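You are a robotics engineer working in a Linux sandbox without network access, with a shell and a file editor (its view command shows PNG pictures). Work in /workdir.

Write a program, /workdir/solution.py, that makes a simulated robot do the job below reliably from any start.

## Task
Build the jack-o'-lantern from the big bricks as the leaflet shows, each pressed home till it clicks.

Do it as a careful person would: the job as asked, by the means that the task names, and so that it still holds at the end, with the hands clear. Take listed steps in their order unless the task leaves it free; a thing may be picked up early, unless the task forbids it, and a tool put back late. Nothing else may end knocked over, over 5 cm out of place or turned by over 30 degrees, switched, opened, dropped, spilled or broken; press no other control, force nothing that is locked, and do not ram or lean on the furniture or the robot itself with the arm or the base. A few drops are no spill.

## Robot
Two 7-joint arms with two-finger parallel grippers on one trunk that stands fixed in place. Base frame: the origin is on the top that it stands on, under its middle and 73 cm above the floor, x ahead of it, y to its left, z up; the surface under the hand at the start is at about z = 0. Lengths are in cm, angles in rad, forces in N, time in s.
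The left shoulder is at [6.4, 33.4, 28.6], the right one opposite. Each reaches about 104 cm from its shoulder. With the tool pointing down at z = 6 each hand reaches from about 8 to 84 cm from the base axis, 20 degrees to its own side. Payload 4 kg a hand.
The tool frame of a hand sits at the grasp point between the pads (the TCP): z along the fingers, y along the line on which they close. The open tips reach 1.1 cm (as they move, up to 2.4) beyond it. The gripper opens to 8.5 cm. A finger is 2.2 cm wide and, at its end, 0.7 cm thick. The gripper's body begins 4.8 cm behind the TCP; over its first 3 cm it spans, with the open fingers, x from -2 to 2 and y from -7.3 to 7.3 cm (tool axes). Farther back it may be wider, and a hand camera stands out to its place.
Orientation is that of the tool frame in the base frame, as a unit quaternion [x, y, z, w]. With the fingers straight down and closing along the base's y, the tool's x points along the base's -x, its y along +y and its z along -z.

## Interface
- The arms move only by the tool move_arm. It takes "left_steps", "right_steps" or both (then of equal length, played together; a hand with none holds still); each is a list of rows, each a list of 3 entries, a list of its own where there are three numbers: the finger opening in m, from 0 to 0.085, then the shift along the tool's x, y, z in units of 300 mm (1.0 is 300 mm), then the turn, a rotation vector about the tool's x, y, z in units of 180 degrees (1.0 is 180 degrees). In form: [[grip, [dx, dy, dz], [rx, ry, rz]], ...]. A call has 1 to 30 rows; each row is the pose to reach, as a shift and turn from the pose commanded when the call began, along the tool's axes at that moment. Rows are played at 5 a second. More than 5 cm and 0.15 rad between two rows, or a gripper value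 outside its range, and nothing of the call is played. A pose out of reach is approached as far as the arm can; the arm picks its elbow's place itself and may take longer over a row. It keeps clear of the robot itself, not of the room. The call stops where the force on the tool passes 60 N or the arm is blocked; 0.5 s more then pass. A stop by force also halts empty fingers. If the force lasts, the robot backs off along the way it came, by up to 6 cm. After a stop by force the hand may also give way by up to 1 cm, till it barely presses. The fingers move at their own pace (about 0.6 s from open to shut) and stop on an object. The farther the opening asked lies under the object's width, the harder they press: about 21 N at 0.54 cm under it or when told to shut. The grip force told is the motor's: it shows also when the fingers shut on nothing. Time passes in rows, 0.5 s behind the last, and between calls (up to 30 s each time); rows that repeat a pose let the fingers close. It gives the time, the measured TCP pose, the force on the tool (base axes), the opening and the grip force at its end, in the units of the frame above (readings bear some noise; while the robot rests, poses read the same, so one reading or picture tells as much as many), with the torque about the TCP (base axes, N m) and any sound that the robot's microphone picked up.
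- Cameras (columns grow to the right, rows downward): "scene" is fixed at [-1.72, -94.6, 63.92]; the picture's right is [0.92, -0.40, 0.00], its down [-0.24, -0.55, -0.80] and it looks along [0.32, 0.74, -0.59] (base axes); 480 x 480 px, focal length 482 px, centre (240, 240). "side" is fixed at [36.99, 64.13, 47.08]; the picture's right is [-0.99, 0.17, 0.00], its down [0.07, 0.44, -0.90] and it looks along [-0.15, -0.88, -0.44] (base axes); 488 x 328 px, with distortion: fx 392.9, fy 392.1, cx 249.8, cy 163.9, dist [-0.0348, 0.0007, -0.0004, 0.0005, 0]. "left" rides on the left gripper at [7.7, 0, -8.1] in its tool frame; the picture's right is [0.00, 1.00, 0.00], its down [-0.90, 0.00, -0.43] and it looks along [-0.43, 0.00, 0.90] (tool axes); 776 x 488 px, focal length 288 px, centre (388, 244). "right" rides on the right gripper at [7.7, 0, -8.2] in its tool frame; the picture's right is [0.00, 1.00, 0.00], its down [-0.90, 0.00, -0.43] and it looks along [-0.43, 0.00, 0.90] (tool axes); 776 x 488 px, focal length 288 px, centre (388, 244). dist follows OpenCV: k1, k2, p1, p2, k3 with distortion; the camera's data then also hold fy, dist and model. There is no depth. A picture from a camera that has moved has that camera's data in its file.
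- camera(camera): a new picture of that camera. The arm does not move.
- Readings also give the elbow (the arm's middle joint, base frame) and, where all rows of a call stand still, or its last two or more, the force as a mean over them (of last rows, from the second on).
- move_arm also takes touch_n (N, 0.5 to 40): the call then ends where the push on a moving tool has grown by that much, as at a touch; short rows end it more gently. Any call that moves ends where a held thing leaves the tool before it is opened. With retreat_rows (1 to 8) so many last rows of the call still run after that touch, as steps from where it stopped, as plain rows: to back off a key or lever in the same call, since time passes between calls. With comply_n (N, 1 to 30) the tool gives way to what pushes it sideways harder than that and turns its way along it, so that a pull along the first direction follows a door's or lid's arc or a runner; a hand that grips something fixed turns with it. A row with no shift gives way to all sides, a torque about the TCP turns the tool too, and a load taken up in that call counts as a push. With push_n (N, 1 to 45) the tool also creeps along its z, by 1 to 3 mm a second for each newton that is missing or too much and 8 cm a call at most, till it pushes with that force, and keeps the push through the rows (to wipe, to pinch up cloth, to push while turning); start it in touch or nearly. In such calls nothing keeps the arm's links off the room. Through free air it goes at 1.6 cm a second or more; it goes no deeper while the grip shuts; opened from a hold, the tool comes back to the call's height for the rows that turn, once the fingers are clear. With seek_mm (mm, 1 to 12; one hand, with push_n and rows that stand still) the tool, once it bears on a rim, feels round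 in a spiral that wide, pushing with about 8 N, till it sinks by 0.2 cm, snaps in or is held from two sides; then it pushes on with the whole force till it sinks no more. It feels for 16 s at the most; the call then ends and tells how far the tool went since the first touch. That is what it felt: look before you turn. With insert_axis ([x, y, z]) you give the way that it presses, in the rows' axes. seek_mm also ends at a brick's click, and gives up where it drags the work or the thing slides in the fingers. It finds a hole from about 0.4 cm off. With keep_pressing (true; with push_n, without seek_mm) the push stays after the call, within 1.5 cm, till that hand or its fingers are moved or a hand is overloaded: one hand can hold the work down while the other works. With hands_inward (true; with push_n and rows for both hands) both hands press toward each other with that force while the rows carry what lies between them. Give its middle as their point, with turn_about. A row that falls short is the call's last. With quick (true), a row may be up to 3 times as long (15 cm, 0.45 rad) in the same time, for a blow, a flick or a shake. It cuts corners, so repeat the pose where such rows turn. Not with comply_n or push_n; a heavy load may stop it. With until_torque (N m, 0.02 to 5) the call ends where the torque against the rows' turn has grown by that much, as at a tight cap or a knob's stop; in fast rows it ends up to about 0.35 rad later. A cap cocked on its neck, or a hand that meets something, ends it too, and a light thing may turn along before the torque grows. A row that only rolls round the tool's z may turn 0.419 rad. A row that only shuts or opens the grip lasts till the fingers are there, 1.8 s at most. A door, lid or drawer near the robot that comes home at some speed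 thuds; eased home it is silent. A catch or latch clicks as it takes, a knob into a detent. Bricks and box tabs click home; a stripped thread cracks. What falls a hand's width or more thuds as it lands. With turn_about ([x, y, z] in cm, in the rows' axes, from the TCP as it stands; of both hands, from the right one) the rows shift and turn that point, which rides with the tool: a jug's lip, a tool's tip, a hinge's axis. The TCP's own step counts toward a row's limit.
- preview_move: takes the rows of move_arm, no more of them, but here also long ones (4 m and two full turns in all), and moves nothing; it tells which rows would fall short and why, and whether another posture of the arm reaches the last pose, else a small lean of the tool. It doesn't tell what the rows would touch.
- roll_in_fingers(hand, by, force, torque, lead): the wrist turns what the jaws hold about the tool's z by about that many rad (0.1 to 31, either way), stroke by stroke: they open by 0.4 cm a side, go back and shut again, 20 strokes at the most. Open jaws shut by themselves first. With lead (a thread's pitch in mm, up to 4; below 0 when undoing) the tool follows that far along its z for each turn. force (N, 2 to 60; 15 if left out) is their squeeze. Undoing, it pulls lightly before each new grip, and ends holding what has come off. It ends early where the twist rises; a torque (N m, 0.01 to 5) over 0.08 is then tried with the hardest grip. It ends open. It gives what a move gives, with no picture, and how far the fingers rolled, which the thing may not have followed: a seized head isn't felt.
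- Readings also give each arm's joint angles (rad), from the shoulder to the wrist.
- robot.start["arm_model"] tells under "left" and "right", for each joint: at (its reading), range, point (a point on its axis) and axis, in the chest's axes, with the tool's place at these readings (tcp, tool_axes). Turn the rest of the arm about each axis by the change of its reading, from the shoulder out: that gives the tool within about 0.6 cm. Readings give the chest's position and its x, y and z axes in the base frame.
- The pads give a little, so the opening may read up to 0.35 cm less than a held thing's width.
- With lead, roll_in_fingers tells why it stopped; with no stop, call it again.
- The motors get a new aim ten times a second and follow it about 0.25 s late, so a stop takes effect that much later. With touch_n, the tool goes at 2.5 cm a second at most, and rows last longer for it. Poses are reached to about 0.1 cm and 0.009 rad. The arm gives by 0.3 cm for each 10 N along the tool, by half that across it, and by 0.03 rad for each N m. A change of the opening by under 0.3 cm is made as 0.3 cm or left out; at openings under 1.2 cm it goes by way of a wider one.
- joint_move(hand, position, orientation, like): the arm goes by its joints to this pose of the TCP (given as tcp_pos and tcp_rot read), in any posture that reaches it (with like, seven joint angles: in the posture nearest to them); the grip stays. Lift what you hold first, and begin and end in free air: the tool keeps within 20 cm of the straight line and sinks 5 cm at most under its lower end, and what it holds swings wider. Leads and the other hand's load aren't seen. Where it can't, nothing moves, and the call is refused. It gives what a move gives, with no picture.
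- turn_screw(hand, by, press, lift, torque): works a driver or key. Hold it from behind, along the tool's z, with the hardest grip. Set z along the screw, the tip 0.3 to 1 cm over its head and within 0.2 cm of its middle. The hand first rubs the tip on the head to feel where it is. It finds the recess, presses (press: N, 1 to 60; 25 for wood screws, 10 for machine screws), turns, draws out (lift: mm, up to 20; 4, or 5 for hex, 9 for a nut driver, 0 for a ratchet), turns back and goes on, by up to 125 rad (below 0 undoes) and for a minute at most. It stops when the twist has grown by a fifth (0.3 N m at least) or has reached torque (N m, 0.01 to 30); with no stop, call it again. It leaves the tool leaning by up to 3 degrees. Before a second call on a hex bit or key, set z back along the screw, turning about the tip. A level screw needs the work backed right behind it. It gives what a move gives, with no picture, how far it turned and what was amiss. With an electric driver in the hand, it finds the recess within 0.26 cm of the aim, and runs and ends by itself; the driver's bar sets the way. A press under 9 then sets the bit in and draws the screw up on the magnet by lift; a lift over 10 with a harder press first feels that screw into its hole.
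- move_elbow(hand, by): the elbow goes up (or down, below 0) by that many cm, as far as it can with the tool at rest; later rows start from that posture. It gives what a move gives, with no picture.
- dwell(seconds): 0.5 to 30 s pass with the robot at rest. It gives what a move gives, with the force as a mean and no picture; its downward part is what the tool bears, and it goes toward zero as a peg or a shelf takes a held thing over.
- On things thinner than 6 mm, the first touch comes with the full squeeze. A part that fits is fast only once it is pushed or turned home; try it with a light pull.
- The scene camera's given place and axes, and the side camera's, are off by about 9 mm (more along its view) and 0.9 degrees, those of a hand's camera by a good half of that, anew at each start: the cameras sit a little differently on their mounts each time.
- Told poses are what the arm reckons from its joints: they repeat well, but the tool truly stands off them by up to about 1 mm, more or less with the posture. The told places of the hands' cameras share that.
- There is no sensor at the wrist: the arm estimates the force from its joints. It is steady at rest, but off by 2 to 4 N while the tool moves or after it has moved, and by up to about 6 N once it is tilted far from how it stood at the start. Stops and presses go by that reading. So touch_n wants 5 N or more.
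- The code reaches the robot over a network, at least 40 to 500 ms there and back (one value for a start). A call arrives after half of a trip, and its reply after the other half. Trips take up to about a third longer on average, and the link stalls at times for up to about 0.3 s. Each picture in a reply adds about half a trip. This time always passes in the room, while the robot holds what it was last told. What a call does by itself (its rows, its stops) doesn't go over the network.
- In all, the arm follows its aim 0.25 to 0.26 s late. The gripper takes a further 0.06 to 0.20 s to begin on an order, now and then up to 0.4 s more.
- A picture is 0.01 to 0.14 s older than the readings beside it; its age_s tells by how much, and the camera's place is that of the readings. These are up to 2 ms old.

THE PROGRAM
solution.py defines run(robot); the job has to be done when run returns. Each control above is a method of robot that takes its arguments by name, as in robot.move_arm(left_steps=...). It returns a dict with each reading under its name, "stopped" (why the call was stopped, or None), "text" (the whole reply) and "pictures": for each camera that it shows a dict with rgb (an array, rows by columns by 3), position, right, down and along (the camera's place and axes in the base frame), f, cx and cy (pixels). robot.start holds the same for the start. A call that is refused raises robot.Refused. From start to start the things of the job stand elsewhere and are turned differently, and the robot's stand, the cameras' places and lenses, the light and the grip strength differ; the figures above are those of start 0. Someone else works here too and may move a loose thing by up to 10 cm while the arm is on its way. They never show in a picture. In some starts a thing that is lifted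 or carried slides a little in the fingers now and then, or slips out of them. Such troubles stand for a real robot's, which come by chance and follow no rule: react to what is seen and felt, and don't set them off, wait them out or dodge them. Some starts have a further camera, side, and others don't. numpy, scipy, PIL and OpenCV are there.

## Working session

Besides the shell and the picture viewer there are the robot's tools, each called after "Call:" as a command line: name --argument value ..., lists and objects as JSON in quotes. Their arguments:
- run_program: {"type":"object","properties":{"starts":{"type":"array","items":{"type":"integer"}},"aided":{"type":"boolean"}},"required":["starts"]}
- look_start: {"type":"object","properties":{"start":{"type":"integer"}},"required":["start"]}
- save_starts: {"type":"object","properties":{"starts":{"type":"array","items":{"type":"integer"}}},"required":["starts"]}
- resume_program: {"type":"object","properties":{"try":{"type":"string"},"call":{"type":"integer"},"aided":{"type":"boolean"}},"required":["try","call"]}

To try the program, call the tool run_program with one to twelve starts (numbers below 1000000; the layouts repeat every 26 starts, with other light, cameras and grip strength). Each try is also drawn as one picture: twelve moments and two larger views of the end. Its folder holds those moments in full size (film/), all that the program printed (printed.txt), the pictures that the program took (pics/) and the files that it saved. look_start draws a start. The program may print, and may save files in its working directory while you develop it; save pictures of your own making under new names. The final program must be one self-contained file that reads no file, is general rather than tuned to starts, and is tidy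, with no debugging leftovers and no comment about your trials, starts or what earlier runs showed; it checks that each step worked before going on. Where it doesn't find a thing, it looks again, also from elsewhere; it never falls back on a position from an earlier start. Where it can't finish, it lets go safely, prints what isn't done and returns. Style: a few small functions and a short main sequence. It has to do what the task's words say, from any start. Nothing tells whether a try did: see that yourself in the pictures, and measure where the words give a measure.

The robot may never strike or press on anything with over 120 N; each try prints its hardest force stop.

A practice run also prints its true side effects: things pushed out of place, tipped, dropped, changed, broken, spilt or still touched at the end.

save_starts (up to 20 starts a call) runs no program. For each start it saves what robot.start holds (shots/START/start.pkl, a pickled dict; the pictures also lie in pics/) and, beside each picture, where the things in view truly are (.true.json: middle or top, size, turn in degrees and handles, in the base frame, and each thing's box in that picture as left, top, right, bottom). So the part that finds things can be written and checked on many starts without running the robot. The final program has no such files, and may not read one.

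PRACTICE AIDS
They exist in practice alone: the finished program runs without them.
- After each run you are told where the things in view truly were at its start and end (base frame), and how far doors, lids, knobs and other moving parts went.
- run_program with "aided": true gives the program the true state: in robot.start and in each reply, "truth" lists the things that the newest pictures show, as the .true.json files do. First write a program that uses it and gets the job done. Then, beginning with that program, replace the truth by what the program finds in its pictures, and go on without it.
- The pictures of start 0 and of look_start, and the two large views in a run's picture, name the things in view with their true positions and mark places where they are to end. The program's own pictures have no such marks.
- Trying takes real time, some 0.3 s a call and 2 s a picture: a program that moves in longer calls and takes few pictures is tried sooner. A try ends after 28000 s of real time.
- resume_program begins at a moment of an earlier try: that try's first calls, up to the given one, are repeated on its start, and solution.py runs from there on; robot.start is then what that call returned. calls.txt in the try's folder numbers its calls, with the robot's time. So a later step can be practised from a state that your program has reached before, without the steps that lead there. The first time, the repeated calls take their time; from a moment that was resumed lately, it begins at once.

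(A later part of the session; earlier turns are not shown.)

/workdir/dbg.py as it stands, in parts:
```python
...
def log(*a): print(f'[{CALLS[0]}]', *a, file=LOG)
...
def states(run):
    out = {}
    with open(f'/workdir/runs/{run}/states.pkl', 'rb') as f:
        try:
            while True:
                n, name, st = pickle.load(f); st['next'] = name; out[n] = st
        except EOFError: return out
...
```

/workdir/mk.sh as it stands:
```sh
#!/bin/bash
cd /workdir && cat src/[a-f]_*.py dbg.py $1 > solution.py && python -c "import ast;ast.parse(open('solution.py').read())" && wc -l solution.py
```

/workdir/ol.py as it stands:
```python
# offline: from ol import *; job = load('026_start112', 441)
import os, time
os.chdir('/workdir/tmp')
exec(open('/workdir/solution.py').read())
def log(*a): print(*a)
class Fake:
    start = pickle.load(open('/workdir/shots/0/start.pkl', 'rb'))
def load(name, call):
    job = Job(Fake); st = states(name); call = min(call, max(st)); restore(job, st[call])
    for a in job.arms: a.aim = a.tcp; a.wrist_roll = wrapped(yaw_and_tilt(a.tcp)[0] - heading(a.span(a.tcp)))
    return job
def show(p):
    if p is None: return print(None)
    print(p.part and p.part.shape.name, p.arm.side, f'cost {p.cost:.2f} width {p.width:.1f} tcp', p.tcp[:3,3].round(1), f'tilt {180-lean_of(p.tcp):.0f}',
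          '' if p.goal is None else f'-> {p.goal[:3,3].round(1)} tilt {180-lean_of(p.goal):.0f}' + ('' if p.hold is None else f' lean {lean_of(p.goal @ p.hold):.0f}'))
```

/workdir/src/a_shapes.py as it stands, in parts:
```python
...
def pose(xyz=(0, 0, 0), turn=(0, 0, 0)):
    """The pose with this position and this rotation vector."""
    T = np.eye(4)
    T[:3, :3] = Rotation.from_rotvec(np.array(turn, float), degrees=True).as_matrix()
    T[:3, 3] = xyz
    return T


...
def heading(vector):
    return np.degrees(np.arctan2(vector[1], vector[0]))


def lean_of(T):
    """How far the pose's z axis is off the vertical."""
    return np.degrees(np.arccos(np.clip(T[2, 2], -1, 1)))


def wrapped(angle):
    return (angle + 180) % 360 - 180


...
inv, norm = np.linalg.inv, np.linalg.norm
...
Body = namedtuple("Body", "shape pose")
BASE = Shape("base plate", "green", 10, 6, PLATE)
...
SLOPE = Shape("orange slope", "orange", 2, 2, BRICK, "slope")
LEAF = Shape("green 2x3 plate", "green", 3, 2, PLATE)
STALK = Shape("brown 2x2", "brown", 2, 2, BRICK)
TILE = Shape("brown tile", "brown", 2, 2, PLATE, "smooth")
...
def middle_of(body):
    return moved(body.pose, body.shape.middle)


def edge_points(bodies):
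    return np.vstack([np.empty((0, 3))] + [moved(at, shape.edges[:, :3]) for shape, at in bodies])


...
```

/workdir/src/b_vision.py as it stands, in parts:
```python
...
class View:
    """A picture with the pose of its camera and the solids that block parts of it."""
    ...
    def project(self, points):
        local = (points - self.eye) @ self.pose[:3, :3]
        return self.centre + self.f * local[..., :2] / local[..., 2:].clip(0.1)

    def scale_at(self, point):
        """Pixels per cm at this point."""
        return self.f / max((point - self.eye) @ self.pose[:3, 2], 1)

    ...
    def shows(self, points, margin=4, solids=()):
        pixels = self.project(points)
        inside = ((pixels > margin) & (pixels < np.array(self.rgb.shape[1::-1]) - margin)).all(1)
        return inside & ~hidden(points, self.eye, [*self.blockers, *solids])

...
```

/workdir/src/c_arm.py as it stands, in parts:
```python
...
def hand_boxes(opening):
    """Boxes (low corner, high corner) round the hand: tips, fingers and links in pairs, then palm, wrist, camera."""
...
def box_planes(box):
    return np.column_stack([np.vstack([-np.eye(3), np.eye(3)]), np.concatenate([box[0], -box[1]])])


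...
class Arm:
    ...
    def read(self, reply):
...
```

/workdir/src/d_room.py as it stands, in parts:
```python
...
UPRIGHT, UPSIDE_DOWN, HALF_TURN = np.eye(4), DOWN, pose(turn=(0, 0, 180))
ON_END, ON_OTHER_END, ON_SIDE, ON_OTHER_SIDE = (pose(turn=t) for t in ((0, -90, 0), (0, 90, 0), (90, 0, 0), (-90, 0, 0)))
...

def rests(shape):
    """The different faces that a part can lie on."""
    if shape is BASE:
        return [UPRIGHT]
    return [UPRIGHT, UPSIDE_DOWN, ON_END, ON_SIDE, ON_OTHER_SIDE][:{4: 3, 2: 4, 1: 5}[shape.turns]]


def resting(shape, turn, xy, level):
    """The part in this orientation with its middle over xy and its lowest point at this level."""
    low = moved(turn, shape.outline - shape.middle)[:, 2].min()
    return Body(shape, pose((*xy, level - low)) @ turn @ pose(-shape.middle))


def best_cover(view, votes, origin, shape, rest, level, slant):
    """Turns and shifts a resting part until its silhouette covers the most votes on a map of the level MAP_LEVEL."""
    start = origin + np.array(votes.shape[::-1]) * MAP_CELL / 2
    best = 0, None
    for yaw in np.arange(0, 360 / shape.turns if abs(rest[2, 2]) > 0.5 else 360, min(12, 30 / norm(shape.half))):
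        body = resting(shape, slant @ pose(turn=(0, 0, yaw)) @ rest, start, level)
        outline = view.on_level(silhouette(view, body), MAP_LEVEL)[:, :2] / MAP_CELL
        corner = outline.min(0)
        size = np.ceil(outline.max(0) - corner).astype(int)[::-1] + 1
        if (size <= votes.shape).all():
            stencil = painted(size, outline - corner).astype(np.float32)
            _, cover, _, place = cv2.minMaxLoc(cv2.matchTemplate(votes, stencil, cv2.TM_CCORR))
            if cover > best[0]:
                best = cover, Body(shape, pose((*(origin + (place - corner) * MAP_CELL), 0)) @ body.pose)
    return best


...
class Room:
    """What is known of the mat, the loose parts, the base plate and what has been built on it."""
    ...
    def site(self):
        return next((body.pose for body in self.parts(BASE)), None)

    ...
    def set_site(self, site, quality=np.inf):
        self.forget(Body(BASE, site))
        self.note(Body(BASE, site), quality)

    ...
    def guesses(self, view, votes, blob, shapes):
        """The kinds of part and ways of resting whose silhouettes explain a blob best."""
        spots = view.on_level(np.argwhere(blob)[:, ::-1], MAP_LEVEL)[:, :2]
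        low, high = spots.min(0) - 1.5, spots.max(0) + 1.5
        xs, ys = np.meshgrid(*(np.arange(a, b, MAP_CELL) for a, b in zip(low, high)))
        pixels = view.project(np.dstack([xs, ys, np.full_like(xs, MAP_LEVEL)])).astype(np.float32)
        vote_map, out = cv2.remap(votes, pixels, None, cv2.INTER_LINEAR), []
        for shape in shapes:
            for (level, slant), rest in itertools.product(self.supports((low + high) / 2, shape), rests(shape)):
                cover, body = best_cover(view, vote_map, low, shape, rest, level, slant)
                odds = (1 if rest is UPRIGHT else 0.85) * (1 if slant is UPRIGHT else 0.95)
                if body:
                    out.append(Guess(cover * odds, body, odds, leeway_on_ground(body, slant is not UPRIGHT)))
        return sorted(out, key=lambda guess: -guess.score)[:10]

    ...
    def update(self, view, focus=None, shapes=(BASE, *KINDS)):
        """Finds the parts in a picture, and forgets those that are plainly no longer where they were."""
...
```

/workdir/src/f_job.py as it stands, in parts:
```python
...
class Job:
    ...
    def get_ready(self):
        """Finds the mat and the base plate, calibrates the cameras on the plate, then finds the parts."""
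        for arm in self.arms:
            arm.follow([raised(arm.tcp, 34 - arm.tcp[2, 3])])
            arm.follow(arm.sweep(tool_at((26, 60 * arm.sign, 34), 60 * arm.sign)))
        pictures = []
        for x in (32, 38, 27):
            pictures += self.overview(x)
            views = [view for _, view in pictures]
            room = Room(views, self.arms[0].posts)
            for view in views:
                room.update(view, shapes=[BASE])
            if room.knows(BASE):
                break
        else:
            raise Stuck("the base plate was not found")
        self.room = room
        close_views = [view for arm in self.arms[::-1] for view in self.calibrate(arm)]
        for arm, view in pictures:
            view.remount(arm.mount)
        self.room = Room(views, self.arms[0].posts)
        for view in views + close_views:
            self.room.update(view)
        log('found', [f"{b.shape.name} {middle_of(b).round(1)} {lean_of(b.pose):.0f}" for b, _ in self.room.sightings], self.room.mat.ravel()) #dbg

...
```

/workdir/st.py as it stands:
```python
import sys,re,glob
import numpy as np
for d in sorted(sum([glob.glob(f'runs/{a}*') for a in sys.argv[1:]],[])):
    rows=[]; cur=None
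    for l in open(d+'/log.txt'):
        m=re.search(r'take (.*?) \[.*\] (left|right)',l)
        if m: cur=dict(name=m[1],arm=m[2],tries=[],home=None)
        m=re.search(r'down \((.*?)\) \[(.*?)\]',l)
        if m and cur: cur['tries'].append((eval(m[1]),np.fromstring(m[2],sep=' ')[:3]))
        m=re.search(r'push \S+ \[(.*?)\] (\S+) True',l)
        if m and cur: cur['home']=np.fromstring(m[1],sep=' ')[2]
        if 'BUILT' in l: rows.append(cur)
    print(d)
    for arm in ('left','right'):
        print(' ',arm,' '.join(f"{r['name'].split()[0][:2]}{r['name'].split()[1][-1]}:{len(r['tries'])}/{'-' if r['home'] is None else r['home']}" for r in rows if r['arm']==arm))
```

Call:
run_program --starts '[118,117,107,124]'

```text
start 118: the program ran to its end; ended at 1467 s after 735 calls; force stops 0; side effects: none; picture: runs/029_start118/film.png
truly, at the start (base frame, cm): green base plate middle [11.8, 16.0, 1.3], turned -88.0 degrees; orange two-by-three brick middle [11.7, -8.9, 1.8], turned 171.0 degrees; orange two-by-three brick middle [40.5, -13.4, 2.1], turned 48.0 degrees; orange two-by-two brick middle [14.1, -1.1, 2.1], turned -54.0 degrees; black two-by-four brick middle [32.2, 8.9, 2.1], turned -173.0 degrees; orange two-by-two brick middle [39.2, 14.9, 2.1], turned 48.0 degrees; orange two-by-three brick middle [17.1, 50.7, 2.1], turned 105.0 degrees; yellow two-by-two brick middle [41.1, 23.5, 2.1], turned -139.0 degrees; orange two-by-three brick middle [33.3, -12.7, 2.1], turned -34.0 degrees; orange one-by-two brick middle [15.5, 41.1, 2.1], turned -23.0 degrees; black two-by-two brick middle [19.1, 36.3, 2.1], turned 35.0 degrees; orange two-by-two brick middle [20.3, -9.6, 2.1], turned -24.0 degrees; black two-by-two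 brick middle [28.8, 67.3, 2.1], turned 23.0 degrees; orange one-by-two brick middle [19.0, 64.7, 2.1], turned -68.0 degrees; orange two-by-two sloped brick middle [16.7, 30.1, 2.1], turned 27.0 degrees; orange two-by-four brick middle [42.2, 45.7, 2.1], turned -103.0 degrees
truly, at the end (base frame, cm): green base plate middle [19.2, 16.2, 1.4], turned -89.0 degrees; orange two-by-three brick middle [19.2, 20.2, 6.6], turned -89.0 degrees; orange two-by-three brick middle [19.2, 18.6, 2.7], turned 91.0 degrees; orange two-by-two brick middle [19.3, 11.4, 4.6], turned 1.0 degrees; black two-by-four brick middle [19.2, 16.2, 4.6], turned -89.0 degrees; orange two-by-two brick middle [19.2, 21.0, 4.6], turned 91.0 degrees; orange two-by-three brick middle [19.3, 12.2, 6.6], turned 91.0 degrees; yellow two-by-two brick middle [19.2, 16.2, 6.6], turned -179.0 degrees; orange two-by-three brick middle [19.3, 13.8, 2.7], turned -89.0 degrees; orange one-by-two brick middle [19.2, 21.8, 8.5], turned 1.0 degrees; black two-by-two brick middle [19.2, 19.4, 8.5], turned -179.0 degrees; orange two-by-two brick middle [19.3, 16.2, 8.5], turned 1.0 degrees; black two-by-two brick middle [19.3, 13.0, 8.5], turned -89.0 degrees; orange one-by-two brick middle [19.3, 10.6, 8.5], turned 1.0 degrees; orange two-by-two sloped brick middle [19.2, 21.0, 10.4], turned 91.0 degrees; orange two-by-four brick middle [19.3, 16.2, 10.4], turned 91.0 degrees
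Done: all parts are in place and have clicked home.

start 117: the program ran to its end; ended at 1188 s after 608 calls; force stops 0; side effects: none; picture: runs/029_start117/film.png
truly, at the start (base frame, cm): green base plate middle [24.2, -1.5, 1.4], turned 102.0 degrees; orange two-by-three brick middle [27.0, -39.9, 2.1], turned 113.0 degrees; orange two-by-three brick middle [35.1, -37.0, 2.1], turned -139.0 degrees; orange two-by-two brick middle [29.5, -25.6, 2.1], turned -175.0 degrees; black two-by-four brick middle [41.9, 12.0, 2.1], turned 140.0 degrees; orange two-by-two brick middle [38.6, -1.6, 2.1], turned 81.0 degrees; orange two-by-three brick middle [14.5, 26.1, 2.1], turned 65.0 degrees; yellow two-by-two brick middle [40.5, 4.8, 2.1], turned 40.0 degrees; orange two-by-three brick middle [16.5, -25.3, 2.1], turned -127.0 degrees; orange one-by-two brick middle [12.0, 43.4, 1.7], turned 10.0 degrees; black two-by-two brick middle [14.9, 37.4, 2.1], turned -35.0 degrees; orange two-by-two brick middle [35.8, -30.4, 2.1], turned -87.0 degrees; black two-by-two brick middle [18.6, 15.8, 2.1], turned -57.0 degrees; orange one-by-two brick middle [10.7, 12.6, 0.8], turned -73.0 degrees; orange two-by-two sloped brick middle [29.4, 36.9, 2.1], turned -170.0 degrees; orange two-by-four brick middle [36.1, 43.2, 2.1], turned -62.0 degrees
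truly, at the end (base frame, cm): green base plate middle [24.1, -1.3, 1.4], turned 101.0 degrees; orange two-by-three brick middle [24.9, -5.2, 6.6], turned 101.0 degrees; orange two-by-three brick middle [23.7, 1.1, 2.7], turned 101.0 degrees; orange two-by-two brick middle [25.1, -6.0, 4.6], turned 101.0 degrees; black two-by-four brick middle [24.1, -1.3, 4.6], turned 101.0 degrees; orange two-by-two brick middle [23.2, 3.5, 4.6], turned 101.0 degrees; orange two-by-three brick middle [23.3, 2.7, 6.6], turned 101.0 degrees; yellow two-by-two brick middle [24.1, -1.3, 6.6], turned 11.0 degrees; orange two-by-three brick middle [24.6, -3.6, 2.7], turned 101.0 degrees; orange one-by-two brick middle [25.2, -6.8, 8.5], turned 11.0 degrees; black two-by-two brick middle [24.8, -4.4, 8.5], turned 101.0 degrees; orange two-by-two brick middle [24.1, -1.3, 8.5], turned -79.0 degrees; black two-by-two brick middle [23.5, 1.9, 8.5], turned -79.0 degrees; orange one-by-two brick middle [23.0, 4.2, 8.5], turned -169.0 degrees; orange two-by-two sloped brick middle [23.2, 3.4, 10.4], turned 101.0 degrees; orange two-by-four brick middle [24.1, -1.3, 10.4], turned -79.0 degrees
Done: all parts are in place and have clicked home.

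start 107: the program ran to its end; ended at 1115 s after 602 calls; force stops 0; side effects: none; picture: runs/029_start107/film.png
truly, at the start (base frame, cm): green base plate middle [18.5, -39.3, 1.4], turned -89.0 degrees; orange two-by-three brick middle [23.5, -21.0, 2.1], turned -162.0 degrees; orange two-by-three brick middle [35.1, -59.5, 2.1], turned -83.0 degrees; orange two-by-two brick middle [38.5, -65.4, 2.1], turned -105.0 degrees; black two-by-four brick middle [35.5, -12.5, 2.1], turned -134.0 degrees; orange two-by-two brick middle [41.5, -48.2, 2.1], turned -155.0 degrees; orange two-by-three brick middle [24.4, -12.4, 2.1], turned -92.0 degrees; yellow two-by-two brick middle [38.6, -25.6, 2.1], turned 143.0 degrees; orange two-by-three brick middle [41.4, -59.0, 2.1], turned -40.0 degrees; orange one-by-two brick middle [14.3, -14.3, 2.1], turned 115.0 degrees; black two-by-two brick middle [11.8, -4.9, 1.7], turned -179.0 degrees; orange two-by-two brick middle [27.2, -35.8, 2.1], turned 78.0 degrees; black two-by-two brick middle [11.9, 3.8, 1.8], turned -140.0 degrees; orange one-by-two brick middle [14.4, 12.2, 2.1], turned 51.0 degrees; orange two-by-two sloped brick middle [42.6, 7.8, 2.1], turned 141.0 degrees; orange two-by-four brick middle [33.7, 15.6, 2.1], turned 44.0 degrees
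truly, at the end (base frame, cm): green base plate middle [31.4, -47.7, 1.4], turned -77.0 degrees; orange two-by-three brick middle [32.3, -51.6, 6.6], turned 103.0 degrees; orange two-by-three brick middle [31.9, -50.0, 2.7], turned -77.0 degrees; orange two-by-two brick middle [30.4, -43.0, 4.6], turned 103.0 degrees; black two-by-four brick middle [31.4, -47.7, 4.6], turned -77.0 degrees; orange two-by-two brick middle [32.5, -52.4, 4.6], turned -77.0 degrees; orange two-by-three brick middle [30.5, -43.8, 6.6], turned -77.0 degrees; yellow two-by-two brick middle [31.4, -47.7, 6.6], turned 103.0 degrees; orange two-by-three brick middle [30.9, -45.4, 2.7], turned -77.0 degrees; orange one-by-two brick middle [32.7, -53.2, 8.5], turned 13.0 degrees; black two-by-two brick middle [30.7, -44.6, 8.5], turned 103.0 degrees; orange two-by-two brick middle [31.4, -47.7, 8.5], turned 103.0 degrees; black two-by-two brick middle [32.1, -50.8, 8.5], turned 103.0 degrees; orange one-by-two brick middle [30.2, -42.2, 8.5], turned -167.0 degrees; orange two-by-two sloped brick middle [30.4, -43.0, 10.4], turned 103.0 degrees; orange two-by-four brick middle [31.4, -47.7, 10.4], turned -77.0 degrees
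Done: all parts are in place and have clicked home.

start 124: the program ran to its end; ended at 1179 s after 553 calls; force stops 0; side effects: none; picture: runs/029_start124/film.png
truly, at the start (base frame, cm): green base plate middle [15.7, -16.7, 1.2], turned -104.0 degrees; orange two-by-three brick middle [30.0, 2.3, 2.1], turned 80.0 degrees; orange two-by-three brick middle [38.2, -40.7, 2.1], turned 1.0 degrees; orange two-by-two brick middle [31.5, -41.7, 2.1], turned -22.0 degrees; black two-by-four brick middle [43.0, 16.0, 2.1], turned 80.0 degrees; orange two-by-two brick middle [46.3, -9.0, 2.1], turned 162.0 degrees; orange two-by-three brick middle [32.7, 12.4, 2.1], turned -151.0 degrees; yellow two-by-two brick middle [39.9, 7.3, 2.1], turned -59.0 degrees; orange two-by-three brick middle [29.5, -29.0, 2.1], turned -72.0 degrees; orange one-by-two brick middle [20.7, 12.5, 2.1], turned 122.0 degrees; black two-by-two brick middle [22.5, 5.9, 2.1], turned -61.0 degrees; orange two-by-two brick middle [32.2, -7.7, 2.1], turned -127.0 degrees; black two-by-two brick middle [20.8, 40.6, 2.1], turned 153.0 degrees; orange one-by-two brick middle [39.1, 25.1, 2.1], turned 157.0 degrees; orange two-by-two sloped brick middle [29.1, 35.0, 2.1], turned -87.0 degrees; orange two-by-four brick middle [46.3, 29.8, 2.1], turned -2.0 degrees
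truly, at the end (base frame, cm): green base plate middle [25.7, -17.7, 1.4], turned -105.0 degrees; orange two-by-three brick middle [26.4, -15.3, 2.7], turned 75.0 degrees; orange two-by-three brick middle [24.7, -21.5, 6.6], turned -105.0 degrees; orange two-by-two brick middle [31.5, -41.7, 2.1], turned -22.0 degrees; black two-by-four brick middle [25.7, -17.7, 4.6], turned 75.0 degrees; orange two-by-two brick middle [24.5, -22.3, 4.6], turned 165.0 degrees; orange two-by-three brick middle [26.8, -13.8, 6.6], turned -105.0 degrees; yellow two-by-two brick middle [25.7, -17.7, 6.6], turned -15.0 degrees; orange two-by-three brick middle [25.1, -20.0, 2.7], turned -105.0 degrees; orange one-by-two brick middle [24.3, -23.1, 8.5], turned 165.0 degrees; black two-by-two brick middle [26.6, -14.6, 8.5], turned -105.0 degrees; orange two-by-two brick middle [27.0, -13.0, 4.6], turned -105.0 degrees; black two-by-two brick middle [24.9, -20.8, 8.5], turned 75.0 degrees; orange one-by-two brick middle [27.2, -12.2, 8.5], turned 165.0 degrees; orange two-by-two sloped brick middle [27.0, -13.0, 10.4], turned 75.0 degrees; orange two-by-four brick middle [25.7, -17.7, 10.4], turned -105.0 degrees
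Not done, as no orange slope was found. Still to be built: orange slope, green 2x3 plate, brown 2x2, brown tile.
```

```bash
cd /workdir; cat > sm.sh <<'E'
#!/bin/bash
# short view of logs: only the unusual lines
for d in $(ls -d /workdir/runs/$1*); do echo == $(basename $d) built $(grep -c BUILT $d/log.txt) calls $(wc -l < $d/calls.txt) retries $(grep 'down (' $d/log.txt | grep -vc 'down (0, 0)');
grep 'TROUBLE\|STOPPED\|HEARD\|drag\|touch \| move \|\] site\|search' $d/log.txt | cut -c1-${2:-130}; done
E
chmod +x sm.sh; ./sm.sh 029; python st.py 029
```

```text
== 029_start107 built 19 calls 602 retries 1
[54] site [ 18.6 -39.2   0.9] -90 0.5
[58] take orange 2x2 [ 27.3 -35.8   1.9] right move tilt 30 lean 0 cost 0.8
[70] drag [14. -4.  0.] 1 left [ 20.2 -36.6   4.2] tilt 25 cost 0.7
[75]   touch [ 20.19 -36.66   3.54] 0.5159244394049379
[76]   dragged [ 34.11 -40.58   3.52] 6.468639608398938
[85] site [ 19.7 -48.1   0.9] -89 0.0
[85] drag [12.  0.  0.] 1 right [ 19.8 -49.1   4.2] tilt 25 cost 0.4
[89]   touch [ 19.8  -49.07   4.54] 0.9236880059249251
[90]   dragged [ 31.77 -49.04   4.25] 3.5188061652088938
[96] site [ 31.5 -47.4   0.9] -77 0.2
[131] TROUBLE the orange 2x3 has slid in the fingers [ 32.  -49.8   8.1]
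[203] STOPPED stopped in row 8 (right hand): the held thing left the tool; the commanded pose is now the measured one
[203] TROUBLE the right hand did not get through: stopped in row 8 (right hand): the held thing left the tool; the commanded pose 
[283] take orange 2x3 [ 23.6 -20.9   1.9] right move tilt 30 lean 0 cost 0.8
[322] TROUBLE the orange 2x2 has slid in the fingers [ 31.6 -47.5  11.7]
[353] take black 2x2 [12.  -4.9  1.5] right move tilt 15 lean 22 cost 0.8
[383] take black 2x2 [11.9  3.8  1.5] right move tilt 32 lean 17 cost 0.8
[430] take orange 2x1 [ 14.5 -14.2   1.9] left move tilt 0 lean 0 cost 0.4
[553] take brown 2x2 [ 15.7 -28.    1.8] right move tilt 40 lean 0 cost 1.2
== 029_start117 built 19 calls 608 retries 4
[55] site [24.3 -1.4  0.8] -79 0.1
[60] TROUBLE the green 2x3 plate is no longer where it was [19.9  6.6  9.2]
[66] site [24.2 -1.4  0.9] -78 0.0
[69] take brown 2x2 [11.7  3.3  1.5] right move tilt 30 lean 20 cost 0.9
[230] take orange 2x3 [14.5 26.1  1.9] right move tilt 15 lean 0 cost 0.9
[260] take orange 2x3 [ 27.  -39.9   1.9] right move tilt 30 lean 0 cost 0.9
[326] take black 2x2 [14.8 37.4  1.9] right move tilt 40 lean 0 cost 1.6
[356] take orange 2x1 [11.  12.6  0.8] right move tilt 42 lean 90 cost 2.7
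[407] take orange 2x1 [12.1 43.5  1.5] left move tilt 30 lean 23 cost 2.5
[468] take orange slope [29.5 37.   1.9] left move tilt 15 lean 0 cost 0.6
[522] take green 2x3 plate [21.2 45.3  1.2] left move tilt 15 lean 0 cost 2.8
== 029_start118 built 19 calls 735 retries 6
[54] site [12.  15.9  0.7] -89 8.3
[54] drag [8. 0. 0.] 1 right [15.  15.9  4.2] tilt 0 cost 0.7
[56] TROUBLE the left hand did not get through: out of reach [ 6.1 20.7 22.1]
[66] site [12.  16.   0.8] -89 8.4
[66] drag [8. 0. 0.] 1 right [15.  16.1  4.3] tilt 0 cost 0.8
[69]   touch [15.05 16.09  4.15] 0.599338930891684
[70]   dragged [23.   16.14  4.15] 8.298208160159804
[76] site [19.  15.8  1. ] -89 0.2
[80] take orange slope [16.9 30.   1.8] left move tilt 40 lean 0 cost 1.6
[168] take orange 2x2 [14.1 -1.1  1.9] right move tilt 15 lean 0 cost 0.8
[215] TROUBLE the left hand did not get through: out of reach [18.6  9.4 14.6]
[228] TROUBLE the left hand did not get through: out of reach [16.8  9.8 13.1]
[239] take orange 2x3 [11.8 -8.9  1.6] right move tilt 30 lean 14 cost 1.0
[272] take orange 2x3 [17.3 50.7  1.8] left move tilt 30 lean 0 cost 0.8
[299] TROUBLE the left hand did not get through: out of reach [19.5 11.8 11.4]
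[350] TROUBLE the right hand did not get through: out of reach [21.1 33.8 12.9]
[408] take orange 2x1 [15.6 41.1  1.8] left move tilt 40 lean 0 cost 1.0
[577] take orange slope [28.5 44.7  1.8] left move tilt 30 lean 0 cost 0.8
[688] take brown 2x2 [3.1 9.  1. ] right move tilt 15 lean 0 cost 0.8
== 029_start124 built 15 calls 553 retries 0
[56] site [ 15.8 -16.8   0.6] -104 5.6
[58] take orange 2x2 [32.2 -7.7  1.9] left move tilt 0 lean 0 cost 0.5
[68] drag [10.  0.  0.] 1 left [ 19.9 -12.9   4.1] tilt 0 cost 1.3
[71]   touch [ 19.94 -12.98   4.17] 2.799571899242429
[72]   dragged [ 29.87 -13.03   4.13] 6.903654982591278
[78] site [ 25.5 -16.9   0.9] -104 0.4
[208] take orange 2x3 [ 38.3 -40.8   1.9] right move tilt 15 lean 0 cost 0.6
[283] take black 2x2 [20.8 40.5  1.8] left move tilt 40 lean 0 cost 1.1
[369] take orange slope [29.1 34.9  1.8] left move tilt 40 lean 0 cost 1.1
[388] STOPPED stopped in row 18 (left hand): the held thing left the tool; the commanded pose is now the measured one
[388] TROUBLE the left hand did not get through: stopped in row 18 (left hand): the held thing left the tool; the commanded pose i
runs/029_start107
  left 
  right or3:1/- or3:1/- bl4:1/- or2:1/0.02 or2:1/0.0 ye2:1/0.03 or3:1/0.04 or3:1/-0.03 or2:1/0.04 bl2:1/0.04 bl2:1/0.04 or1:1/0.05 or1:2/0.17 or4:1/- ore:1/0.07 ore:1/0.06 gr3:1/- br2:1/-0.01 bre:1/0.03
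runs/029_start117
  left or3:2/- or2:1/0.05 ye2:1/- or1:2/0.02 or4:1/- ore:1/0.01 ore:2/0.02 gr3:1/- bre:1/0.03
  right or3:1/-0.05 bl4:1/- or2:1/0.01 or3:1/-0.01 or3:1/-0.0 or2:1/0.06 bl2:1/0.02 bl2:1/0.05 or1:1/0.05 br2:2/0.12
runs/029_start118
  left bl2:1/-0.0 or1:6/0.12 or4:1/- ore:1/0.05 gr3:1/-
  right or3:1/0.0 or3:1/0.01 bl4:1/- or2:1/-0.02 or2:1/-0.0 ye2:1/0.01 or3:1/0.0 or3:1/-0.04 or2:1/0.02 bl2:2/0.02 or1:1/0.11 ore:1/0.01 br2:1/0.01 bre:1/0.06
runs/029_start124
  left or3:1/0.0 or3:1/-0.01 bl4:1/- or2:1/0.03 or2:1/-0.05 ye2:1/-0.02 or3:1/-0.02 or3:1/- or2:1/0.07 bl2:1/0.07 bl2:1/0.01 or1:1/0.05 or1:1/0.01 or4:1/-
  right ore:1/0.04
```

```bash
cd /workdir
cp -r src keep/src_029; grep found runs/029_start124/log.txt | cut -c1-1200; awk -F'[][]' '$2>=225 && $2<=262' runs/029_start124/log.txt | cut -c1-160; awk -F'[][]' '$2>=369 && $2<=420' runs/029_start124/log.txt | cut -c1-200
```

```text
[56] found ['black 2x2 [20.9 40.5  1.9] 0', 'orange 2x4 [46.3 29.8  1.9] 0', 'orange 2x2 [29.1 34.9  1.9] 0', 'orange 2x2 [35.5 31.9  1.9] 0', 'orange 2x1 [39.1 25.1  1.9] 0', 'green 2x3 plate [17.4 19.6  0.7] 18', 'orange 2x1 [20.8 12.4  1.9] 0', 'black 2x4 [43.  15.9  1.9] 0', 'orange 2x3 [ 38.3 -40.8   1.9] 0', 'orange 2x2 [ 31.6 -41.8   1.9] 0', 'brown tile [ 44.  -37.8   1.2] 0', 'orange 2x2 [46.4 -9.   1.9] 0', 'orange 2x3 [32.7 12.3  1.9] 0', 'yellow 2x2 [39.9  7.3  1.9] 0', 'orange 2x3 [30.1  2.3  1.9] 0', 'brown 2x2 [18.5 -2.5  1.9] 0', 'orange 2x3 [ 29.5 -29.    1.9] 0', 'orange 2x2 [32.2 -7.8  1.9] 0', 'black 2x2 [22.4  5.7  1.9] 0', 'base plate [ 15.7 -16.8   0.9] 6'] [ 18.1  -49.65  52.15  42.4 ]
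[227]   hold [-0.06 -0.06 -0.07  0.08  0.61  0.06] 0.82 94 3.17
[229]   hold [ 0.01  0.09 -0.03 -0.01 -0.13  0.26] 0.81 98 3.17
[229]   site [ 0.08  0.04 -0.06 -0.06 -0.21 -0.23] 0.91 387
[232]   hold [ 0.02 -0.01  0.02  0.06  0.14 -0.03] 0.86 106 3.17
[232]   site [-0.01  0.01 -0.05 -0.03 -0.05  0.02] 0.86 371
[233]   down (0, 0) [ 0.05 -0.04 -0.32  0.08 -0.01  0.  ] 4.7 False
[234]   push 11 [ 0.06 -0.04 -0.29  0.1   0.15  0.  ] 10.6 False
[235]   push 17 [ 0.05 -0.04 -0.25  0.26  0.13  0.  ] 16.9 False
[237]   hold [-0.01  0.05  0.01  0.04  0.02 -0.01] 0.9 104 3.17
[237]   site [-0.16  0.    0.22  0.6  -0.32  0.07] 0.52 227
[237]   came along
[243]   press 17.25 [ 0.17 -0.07 -0.15 -0.09  0.29  0.3 ] 16.5 False
[244]   press 26.5 [ 0.08 -0.1   0.01 -0.11  0.13  0.3 ] 26.5 True
[245] BUILT 8
[248] take orange 2x2 [35.5 31.9  1.8] left  tilt 0 lean 0 cost 0.7
[253]   hold [ 0.07 -0.01 -0.1   0.06 -1.28  0.02] 0.53 50 3.17
[255]   hold [-0.04  0.06  0.05 -0.03  1.02  0.04] 0.57 50 3.17
[255]   site [-0.03 -0.01 -0.01 -0.04  0.07 -0.13] 0.93 532
[258]   hold [ 0.   -0.03 -0.05  0.1  -0.61  0.07] 0.53 50 3.17
[258]   site [ 0.   -0.02 -0.03 -0.06  0.05  0.  ] 0.92 511
[259]   down (0, 0) [ 0.   -0.04 -0.25 -0.07  0.15  0.04] 3.0 False
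[260]   push 11 [ 0.03 -0.03 -0.19  0.09  0.13  0.04] 10.4 False
[261]   push 17 [ 0.03 -0.02  0.07  0.2   0.36  0.04] 16.3 True
[369] take orange slope [29.1 34.9  1.8] left move tilt 40 lean 0 cost 1.1
[374]   hold [-0.08 -0.01 -0.01  0.02  0.37 -0.03] 0.62 53 3.17
[376]   hold [-0.02  0.01 -0.01  0.03 -0.67 -0.01] 0.58 49 3.17
[377]   set down [38.14 35.35  0.85] 0 False
[382] take orange slope [38.2 35.2  1.9] left  tilt 0 lean 0 cost 0.5
[387]   hold [ 0.05  0.01 -0.09 -0.03 -0.34  0.19] 0.85 79 3.17
[388] STOPPED stopped in row 18 (left hand): the held thing left the tool; the commanded pose is now the measured one
[388] TROUBLE the left hand did not get through: stopped in row 18 (left hand): the held thing left the tool; the commanded pose is now the measured one [31.1  5.4 12.4]
```

View /workdir/runs/029_start124/film.png

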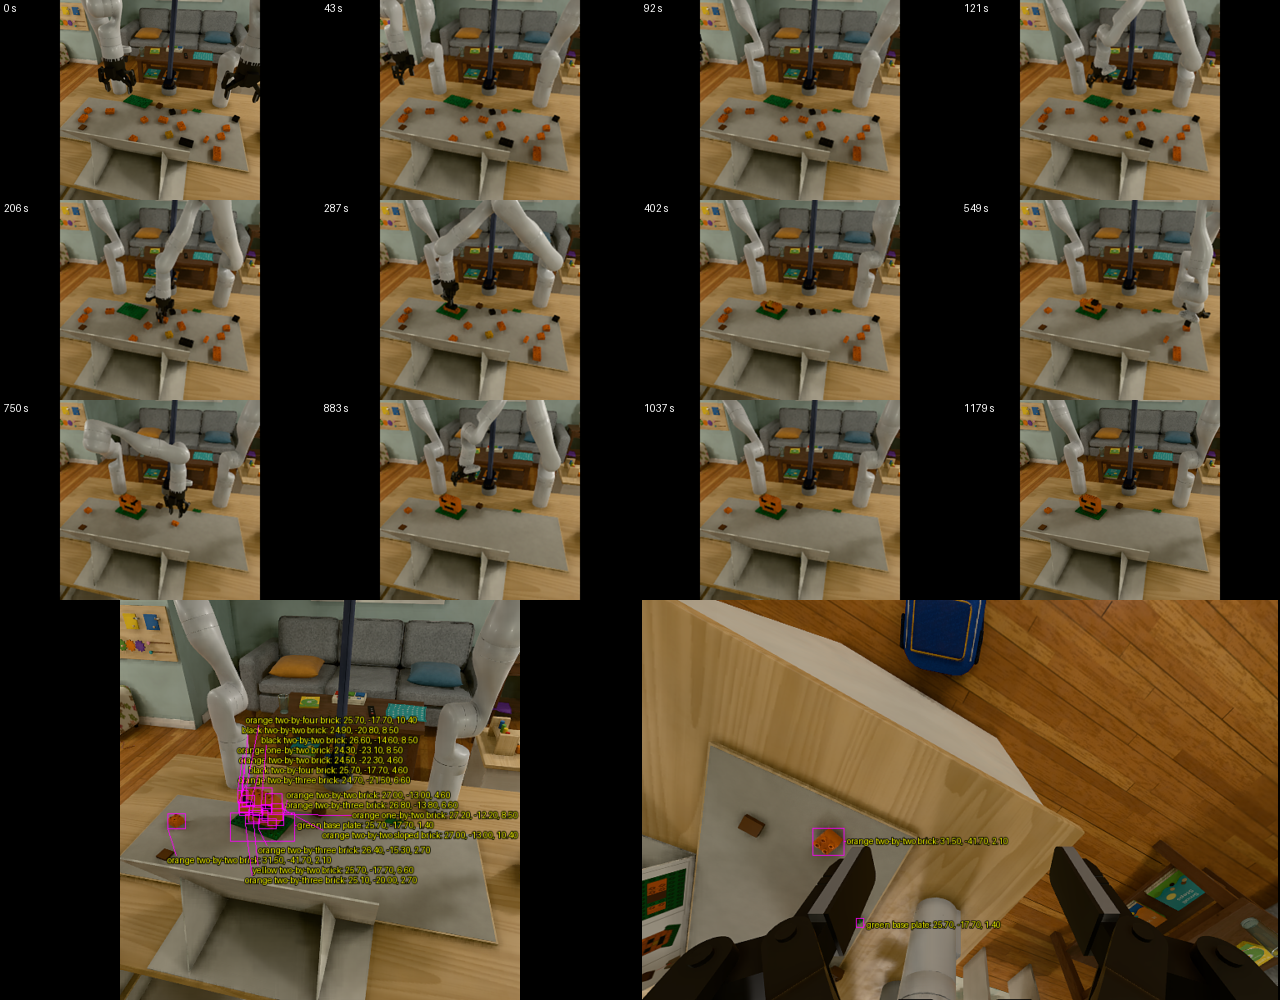

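```bash
cd /workdir; cat >> ol.py <<'E'
import json
from PIL import Image
def cam_calls(name):
    """call number -> picture path"""
    calls = [int(l.split()[0]) for l in open(f'/workdir/runs/{name}/calls.txt') if l.split()[-1] == 'camera']
    pics = sorted(glob.glob(f'/workdir/runs/{name}/pics/*.png'), key=lambda p: int(os.path.basename(p).split('_')[0]))
    pics = [p for p in pics if not os.path.basename(p).startswith('000_')]
    assert len(calls) == len(pics), (len(calls), len(pics))
    return dict(zip(calls, pics))
def picture(path):
    d = json.load(open(path[:-4] + '.json')); d['rgb'] = np.array(Image.open(path).convert('RGB')); return d
def view_at(name, call):
    """(job before the picture, arm, view)"""
    job = load(name, call - 1); path = cam_calls(name)[call]
    arm = job.arms['right' in os.path.basename(path)]
    view = View(picture(path), arm.mount, [(box_planes(box), arm.tcp) for box in hand_boxes(arm.opening)[:-2]])
    view.raw = picture(path)['rgb']
    return job, arm, view
def crop(view, point, size=3.2, out=300, bodies=()):
    c = view.project(np.array(point, float)); r = size * view.scale_at(np.array(point, float)); k = out / (2 * r)
    M = np.array([[k, 0, out / 2 - k * c[0]], [0, k, out / 2 - k * c[1]]])
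    im = cv2.warpAffine(view.raw, M, (out, out), flags=cv2.INTER_CUBIC)
    for b in bodies:
        P = edge_points([b]); P = P[view.shows(P, solids=[(b.shape.planes, b.pose)])]
        for p in (view.project(P) - c) * k + out / 2: cv2.circle(im, tuple(p.round().astype(int)), 1, (0, 255, 255), -1)
    return im
def sheet(ims, cols, path):
    while len(ims) % cols: ims.append(np.zeros_like(ims[0]))
    Image.fromarray(np.vstack([np.hstack(ims[i:i + cols]) for i in range(0, len(ims), cols)])).save(path)
E
cat runs/029_start124/pics/$(ls runs/029_start124/pics | grep json | tail -1) | head -c 600; echo
cat > t20.py <<'E'
from ol import *
name='029_start124'; C = cam_calls(name); print([c for c in C if 240<c<260 or c<20 or 360<c<390])
ims=[]
for call in [c for c in C if 245<c<256]:
    job, arm, view = view_at(name, call)
    p = (35.5,31.9,1.9) if not arm.load else middle_of(Body(arm.load.shape, arm.tcp @ arm.load.pose))
    ims.append(crop(view, p))
for call in [c for c in C if c<20]:
    job, arm, view = view_at(name, call)
    if view.shows(np.array([(35.5,31.9,1.9)]))[0]: ims.append(crop(view, (35.5,31.9,1.9)))
sheet(ims, 4, 'a.png')
E
python t20.py
```

```text
{"position": [35.18, 42.73, 18.21], "right": [-0.4215, 0.8424, -0.3357], "down": [0.5103, 0.5263, 0.6801], "along": [0.7497, 0.1153, -0.6518], "f": 288.1, "cx": 388.0, "cy": 244.0, "age_s": 0.016}
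[9, 11, 13, 15, 17, 248, 253, 255, 258, 369, 374, 376, 382, 387]
```

View /workdir/tmp/a.png

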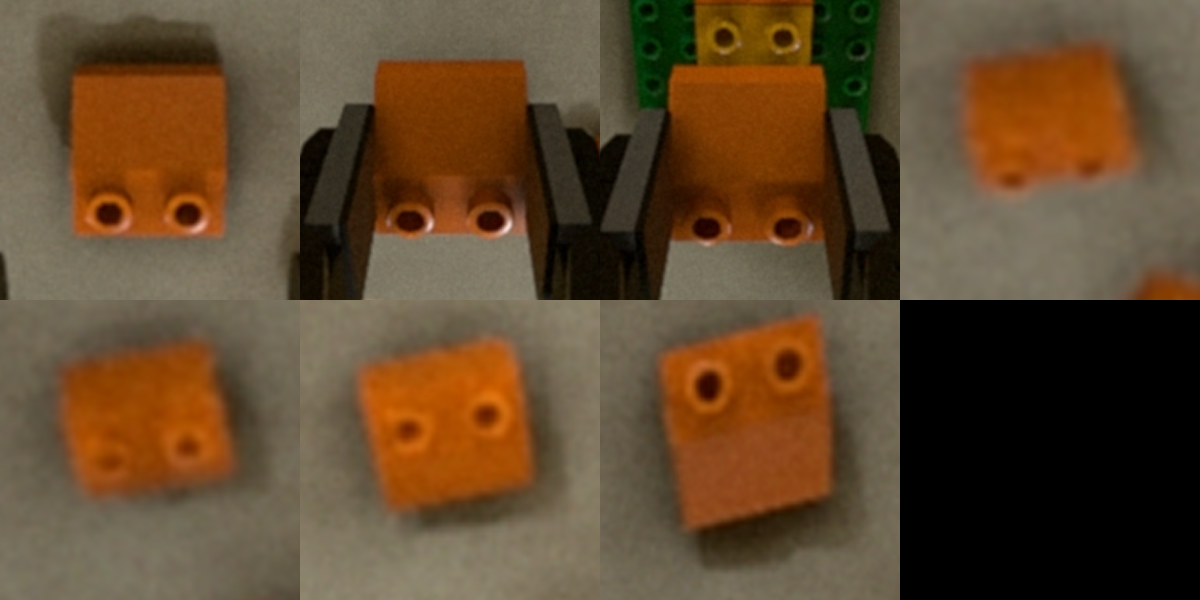

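```bash
cd /workdir; ls runs/029_start124 | head -20; ls shots/20/pics | head; head -c 700 shots/20/pics/*scene.true.json
cat > t21.py <<'E'
# classification regression on the survey pictures (and untouched approach pictures) of runs
import sys
from ol import *
NAME = {'green base plate':'base plate','orange two-by-three brick':'orange 2x3','orange two-by-two brick':'orange 2x2','black two-by-four brick':'black 2x4','yellow two-by-two brick':'yellow 2x2','orange one-by-two brick':'orange 2x1','black two-by-two brick':'black 2x2','orange two-by-two sloped brick':'orange slope','orange two-by-four brick':'orange 2x4'}
def truth(layout):
    out = {}
    for f in glob.glob(f'/workdir/shots/{layout}/pics/*.true.json'):
        d = json.load(open(f))
        for t in (d if isinstance(d, list) else d.get('things', d.get('truth'))):
            if t['name'] in NAME: out[tuple(t['middle'])] = (NAME[t['name']], t)
    return out
if __name__ == '__main__':
  tot = dict(ok=0, bad=0, extra=0); t0 = time.time()
  for name in sys.argv[1:]:
    T = truth(int(name.split('start')[1]) % 26); C = cam_calls(name); S = states(name)
    ready = next(n for n in sorted(S) if S[n]['room'] and len(S[n]['room'][1]) > 3)
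    for call in [c for c in C if c <= ready]:
        job = load(name, ready); room = job.room; site = room.site()
        arm = job.arms['right' in os.path.basename(C[call])]
        tcp = S[call - 1]['arms'][arm.side == 'right'][3]
        view = View(picture(C[call]), arm.mount, [(box_planes(box), tcp) for box in hand_boxes(8.5)[:-2]])
        room.sightings = []; room.set_site(site, 0); room.update(view)
        for b, q in room.sightings:
            m = middle_of(b); k = min(T, key=lambda k: norm(np.array(k[:2]) - m[:2])); d = norm(np.array(k[:2]) - m[:2])
            if d < 1.5:
                good = T[k][0] == b.shape.name and d < 0.6
                if good and b.shape is SLOPE: good = abs(wrapped(heading(b.pose[:3, 0]) - T[k][1]['turn'] + 90) % 180 - 90) < 20 or True
            else: good = b.shape in (SLOPE, LEAF, STALK, TILE)
            tot['ok' if good else 'bad'] += 1
            if not good: print(name, call, b.shape.name, m.round(1), f'lean {lean_of(b.pose):.0f} q {q:.1f}', '| truth', T[k][0], round(d, 1))
  print(tot, time.time() - t0)
E
```

```text
calls.txt
film
film.png
log.txt
pics
printed.txt
solution.py
states.pkl
000_left.json
000_left.png
000_left.true.json
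000_right.json
000_right.png
000_right.true.json
000_scene.json
000_scene.png
000_scene.true.json
000_side.json
{"time_s": 0.0, "things": [{"name": "green base plate", "centre": [15.7, -16.7, 1.2], "size": [16.0, 9.6, 1.1], "yaw": -104.0, "tilt": 6, "foot_top_z": [0.0, 2.4], "box": [148, 226, 218, 258]}, {"name": "orange two-by-three brick", "centre": [30.0, 2.3, 2.1], "size": [4.8, 3.2, 2.3], "yaw": 80.0, "tilt": 0, "foot_top_z": [0.9, 3.2], "box": [232, 273, 256, 292]}, {"name": "orange two-by-three brick", "centre": [38.2, -40.7, 2.1], "size": [4.8, 3.2, 2.3], "yaw": 1.0, "tilt": 0, "foot_top_z": [0.9, 3.2], "box": [44, 274, 69, 296]}, {"name": "orange two-by-two brick", "centre": [31.5, -41.7, 2.1], "size": [3.2, 3.2, 2.3], "yaw": -22.0, "tilt": 0, "foot_top_z": [0.9, 3.2], "box": [56, 258, 77, 27
```

```bash
cd /workdir; sed -i "s/t\['middle'\]/t['centre']/; /T\[k\]\[1\]\['turn'\]/d" t21.py; python t21.py 025_start0 026_start112 029_start107 029_start117 029_start118 029_start124 2>&1 | tail -40
```

```text
025_start0 12 orange slope [30.3  4.8  1.9] lean 0 q 5.1 | truth orange 2x1 1.0
025_start0 16 orange 2x2 [34.3 11.7  1.9] lean 0 q 7.2 | truth orange 2x1 7.1
025_start0 23 orange 2x2 [ 21.6 -17.2   1.9] lean 0 q 6.2 | truth orange 2x3 0.9
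025_start0 29 orange 2x2 [ 21.6 -17.    1.9] lean 0 q 11.1 | truth orange 2x3 0.8
026_start112 9 yellow 2x2 [37.4 56.7  1.4] lean 180 q 4.8 | truth orange slope 15.2
029_start107 10 orange 2x2 [34.6 16.4  1.9] lean 0 q 3.9 | truth orange 2x4 1.2
029_start107 14 orange 2x2 [42.6  7.7  1.9] lean 0 q 3.4 | truth orange slope 0.1
029_start107 14 black 2x2 [ 36.3 -11.6   1.9] lean 0 q 4.1 | truth black 2x4 1.3
029_start107 16 orange 2x2 [42.7  7.7  1.9] lean 0 q 5.3 | truth orange slope 0.2
029_start117 15 orange 2x1 [11.4 13.2  1.6] lean 115 q 5.2 | truth orange 2x1 0.9
029_start117 40 orange 2x2 [14.1 25.4  1.9] lean 0 q 7.5 | truth orange 2x3 0.8
029_start118 8 orange 2x2 [28.7 45.   1.9] lean 0 q 4.6 | truth black 2x2 12.9
029_start118 10 orange 2x1 [28.8 44.1  1.9] lean 0 q 6.2 | truth black 2x2 12.5
029_start118 12 orange 2x2 [16.9 30.2  1.9] lean 0 q 5.4 | truth orange slope 0.3
029_start118 14 orange 2x2 [17.  30.   1.9] lean 0 q 6.0 | truth orange slope 0.3
029_start124 15 orange 2x2 [29.1 34.9  1.9] lean 0 q 8.0 | truth orange slope 0.1
029_start124 15 orange 2x2 [35.5 31.9  1.9] lean 0 q 8.1 | truth orange slope 7.1
029_start124 26 orange slope [31.9 12.   1.9] lean 0 q 3.2 | truth orange 2x3 0.9
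029_start124 28 black 2x2 [42.8 14.3  1.9] lean 0 q 4.9 | truth black 2x4 1.7
{'ok': 690, 'bad': 19, 'extra': 0} 240.30267333984375
```

```bash
cd /workdir; python - <<'E'
p='src/d_room.py'; s=open(p).read()
a=s.index('def rests('); b=s.index('def resting(')
s=s[:a]+'''def rests(shape):
    """The different faces that a part can lie on, each in its different quarter turns."""
    faces = [UPRIGHT, UPSIDE_DOWN, ON_END, ON_SIDE, ON_OTHER_SIDE][:1 if shape is BASE else {4: 3, 2: 4, 1: 5}[shape.turns]]
    return [pose(turn=(0, 0, yaw)) @ face for face in faces
            for yaw in range(0, 360 // shape.turns if abs(face[2, 2]) > 0.5 else 360, 90)]


'''+s[b:]
s=s.replace('''    for yaw in np.arange(0, 360 / shape.turns if abs(rest[2, 2]) > 0.5 else 360, min(12, 30 / norm(shape.half))):''','''    for yaw in np.arange(0, 90, min(11.25, 30 / norm(shape.half))):''')
s=s.replace('''odds = (1 if rest is UPRIGHT else 0.85)''','''odds = (1 if rest[2, 2] > 0.5 else 0.85)''')
s=s.replace('''key=lambda guess: -guess.score)[:10]''','''key=lambda guess: -guess.score)[:14]''')
open(p,'w').write(s)
p='src/f_job.py'; s=open(p).read()
s=s.replace('''        self.room = Room(views, self.arms[0].posts)
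        for view in views + close_views:''','''        self.room = Room(views, self.arms[0].posts)
        self.room.set_site(room.site(), 0)
        for view in views + close_views:''')
open(p,'w').write(s)
E
./mk.sh
python - <<'E'
s=open('/workdir/t21.py').read()
s=s.replace("            if not good: print(","            if not good: ims.append(crop(view, m, 4.5, 200, [b])); print(")
s=s.replace("t0 = time.time()\n","t0 = time.time(); ims = []\n",1)
s+="  if ims: sheet(ims, 6, f'bad_{sys.argv[1]}.png')\n"
open('/workdir/t21.py','w').write(s)
E
(python t21.py 025_start0 026_start112 029_start107 > tmp/o1.txt 2>&1 &  python t21.py 029_start117 029_start118 029_start124 > tmp/o2.txt 2>&1; wait); cat tmp/o1.txt tmp/o2.txt; python -c "
from PIL import Image; import numpy as np
Image.fromarray(np.vstack([np.array(Image.open(f'/workdir/tmp/bad_{n}.png')) for n in ('025_start0','029_start117')])).save('/workdir/tmp/a.png')"
```

```text
1448 solution.py
Traceback (most recent call last):
  File "/workdir/t21.py", line 29, in <module>
    if not good: ims.append(crop(view, m, 4.5, 200, [b])); print(name, call, b.shape.name, m.round(1), f'lean {lean_of(b.pose):.0f} q {q:.1f}', '| truth', T[k][0], round(d, 1))
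                            ~~~~^^^^^^^^^^^^^^^^^^^^^^^^
  File "/workdir/ol.py", line 37, in crop
    im = cv2.warpAffine(view.raw, M, (out, out), flags=cv2.INTER_CUBIC)
                        ^^^^^^^^
AttributeError: 'View' object has no attribute 'raw'
Traceback (most recent call last):
  File "/workdir/t21.py", line 29, in <module>
    if not good: ims.append(crop(view, m, 4.5, 200, [b])); print(name, call, b.shape.name, m.round(1), f'lean {lean_of(b.pose):.0f} q {q:.1f}', '| truth', T[k][0], round(d, 1))
                            ~~~~^^^^^^^^^^^^^^^^^^^^^^^^
  File "/workdir/ol.py", line 37, in crop
    im = cv2.warpAffine(view.raw, M, (out, out), flags=cv2.INTER_CUBIC)
                        ^^^^^^^^
AttributeError: 'View' object has no attribute 'raw'Traceback (most recent call last):
  File "<string>", line 3, in <module>
    Image.fromarray(np.vstack([np.array(Image.open(f'/workdir/tmp/bad_{n}.png')) for n in ('025_start0','029_start117')])).save('/workdir/tmp/a.png')
                                        ~~~~~~~~~~^^^^^^^^^^^^^^^^^^^^^^^^^^^^^
    fp = builtins.open(filename, "rb")
FileNotFoundError: [Errno 2] No such file or directory: '/workdir/tmp/bad_025_start0.png'
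```

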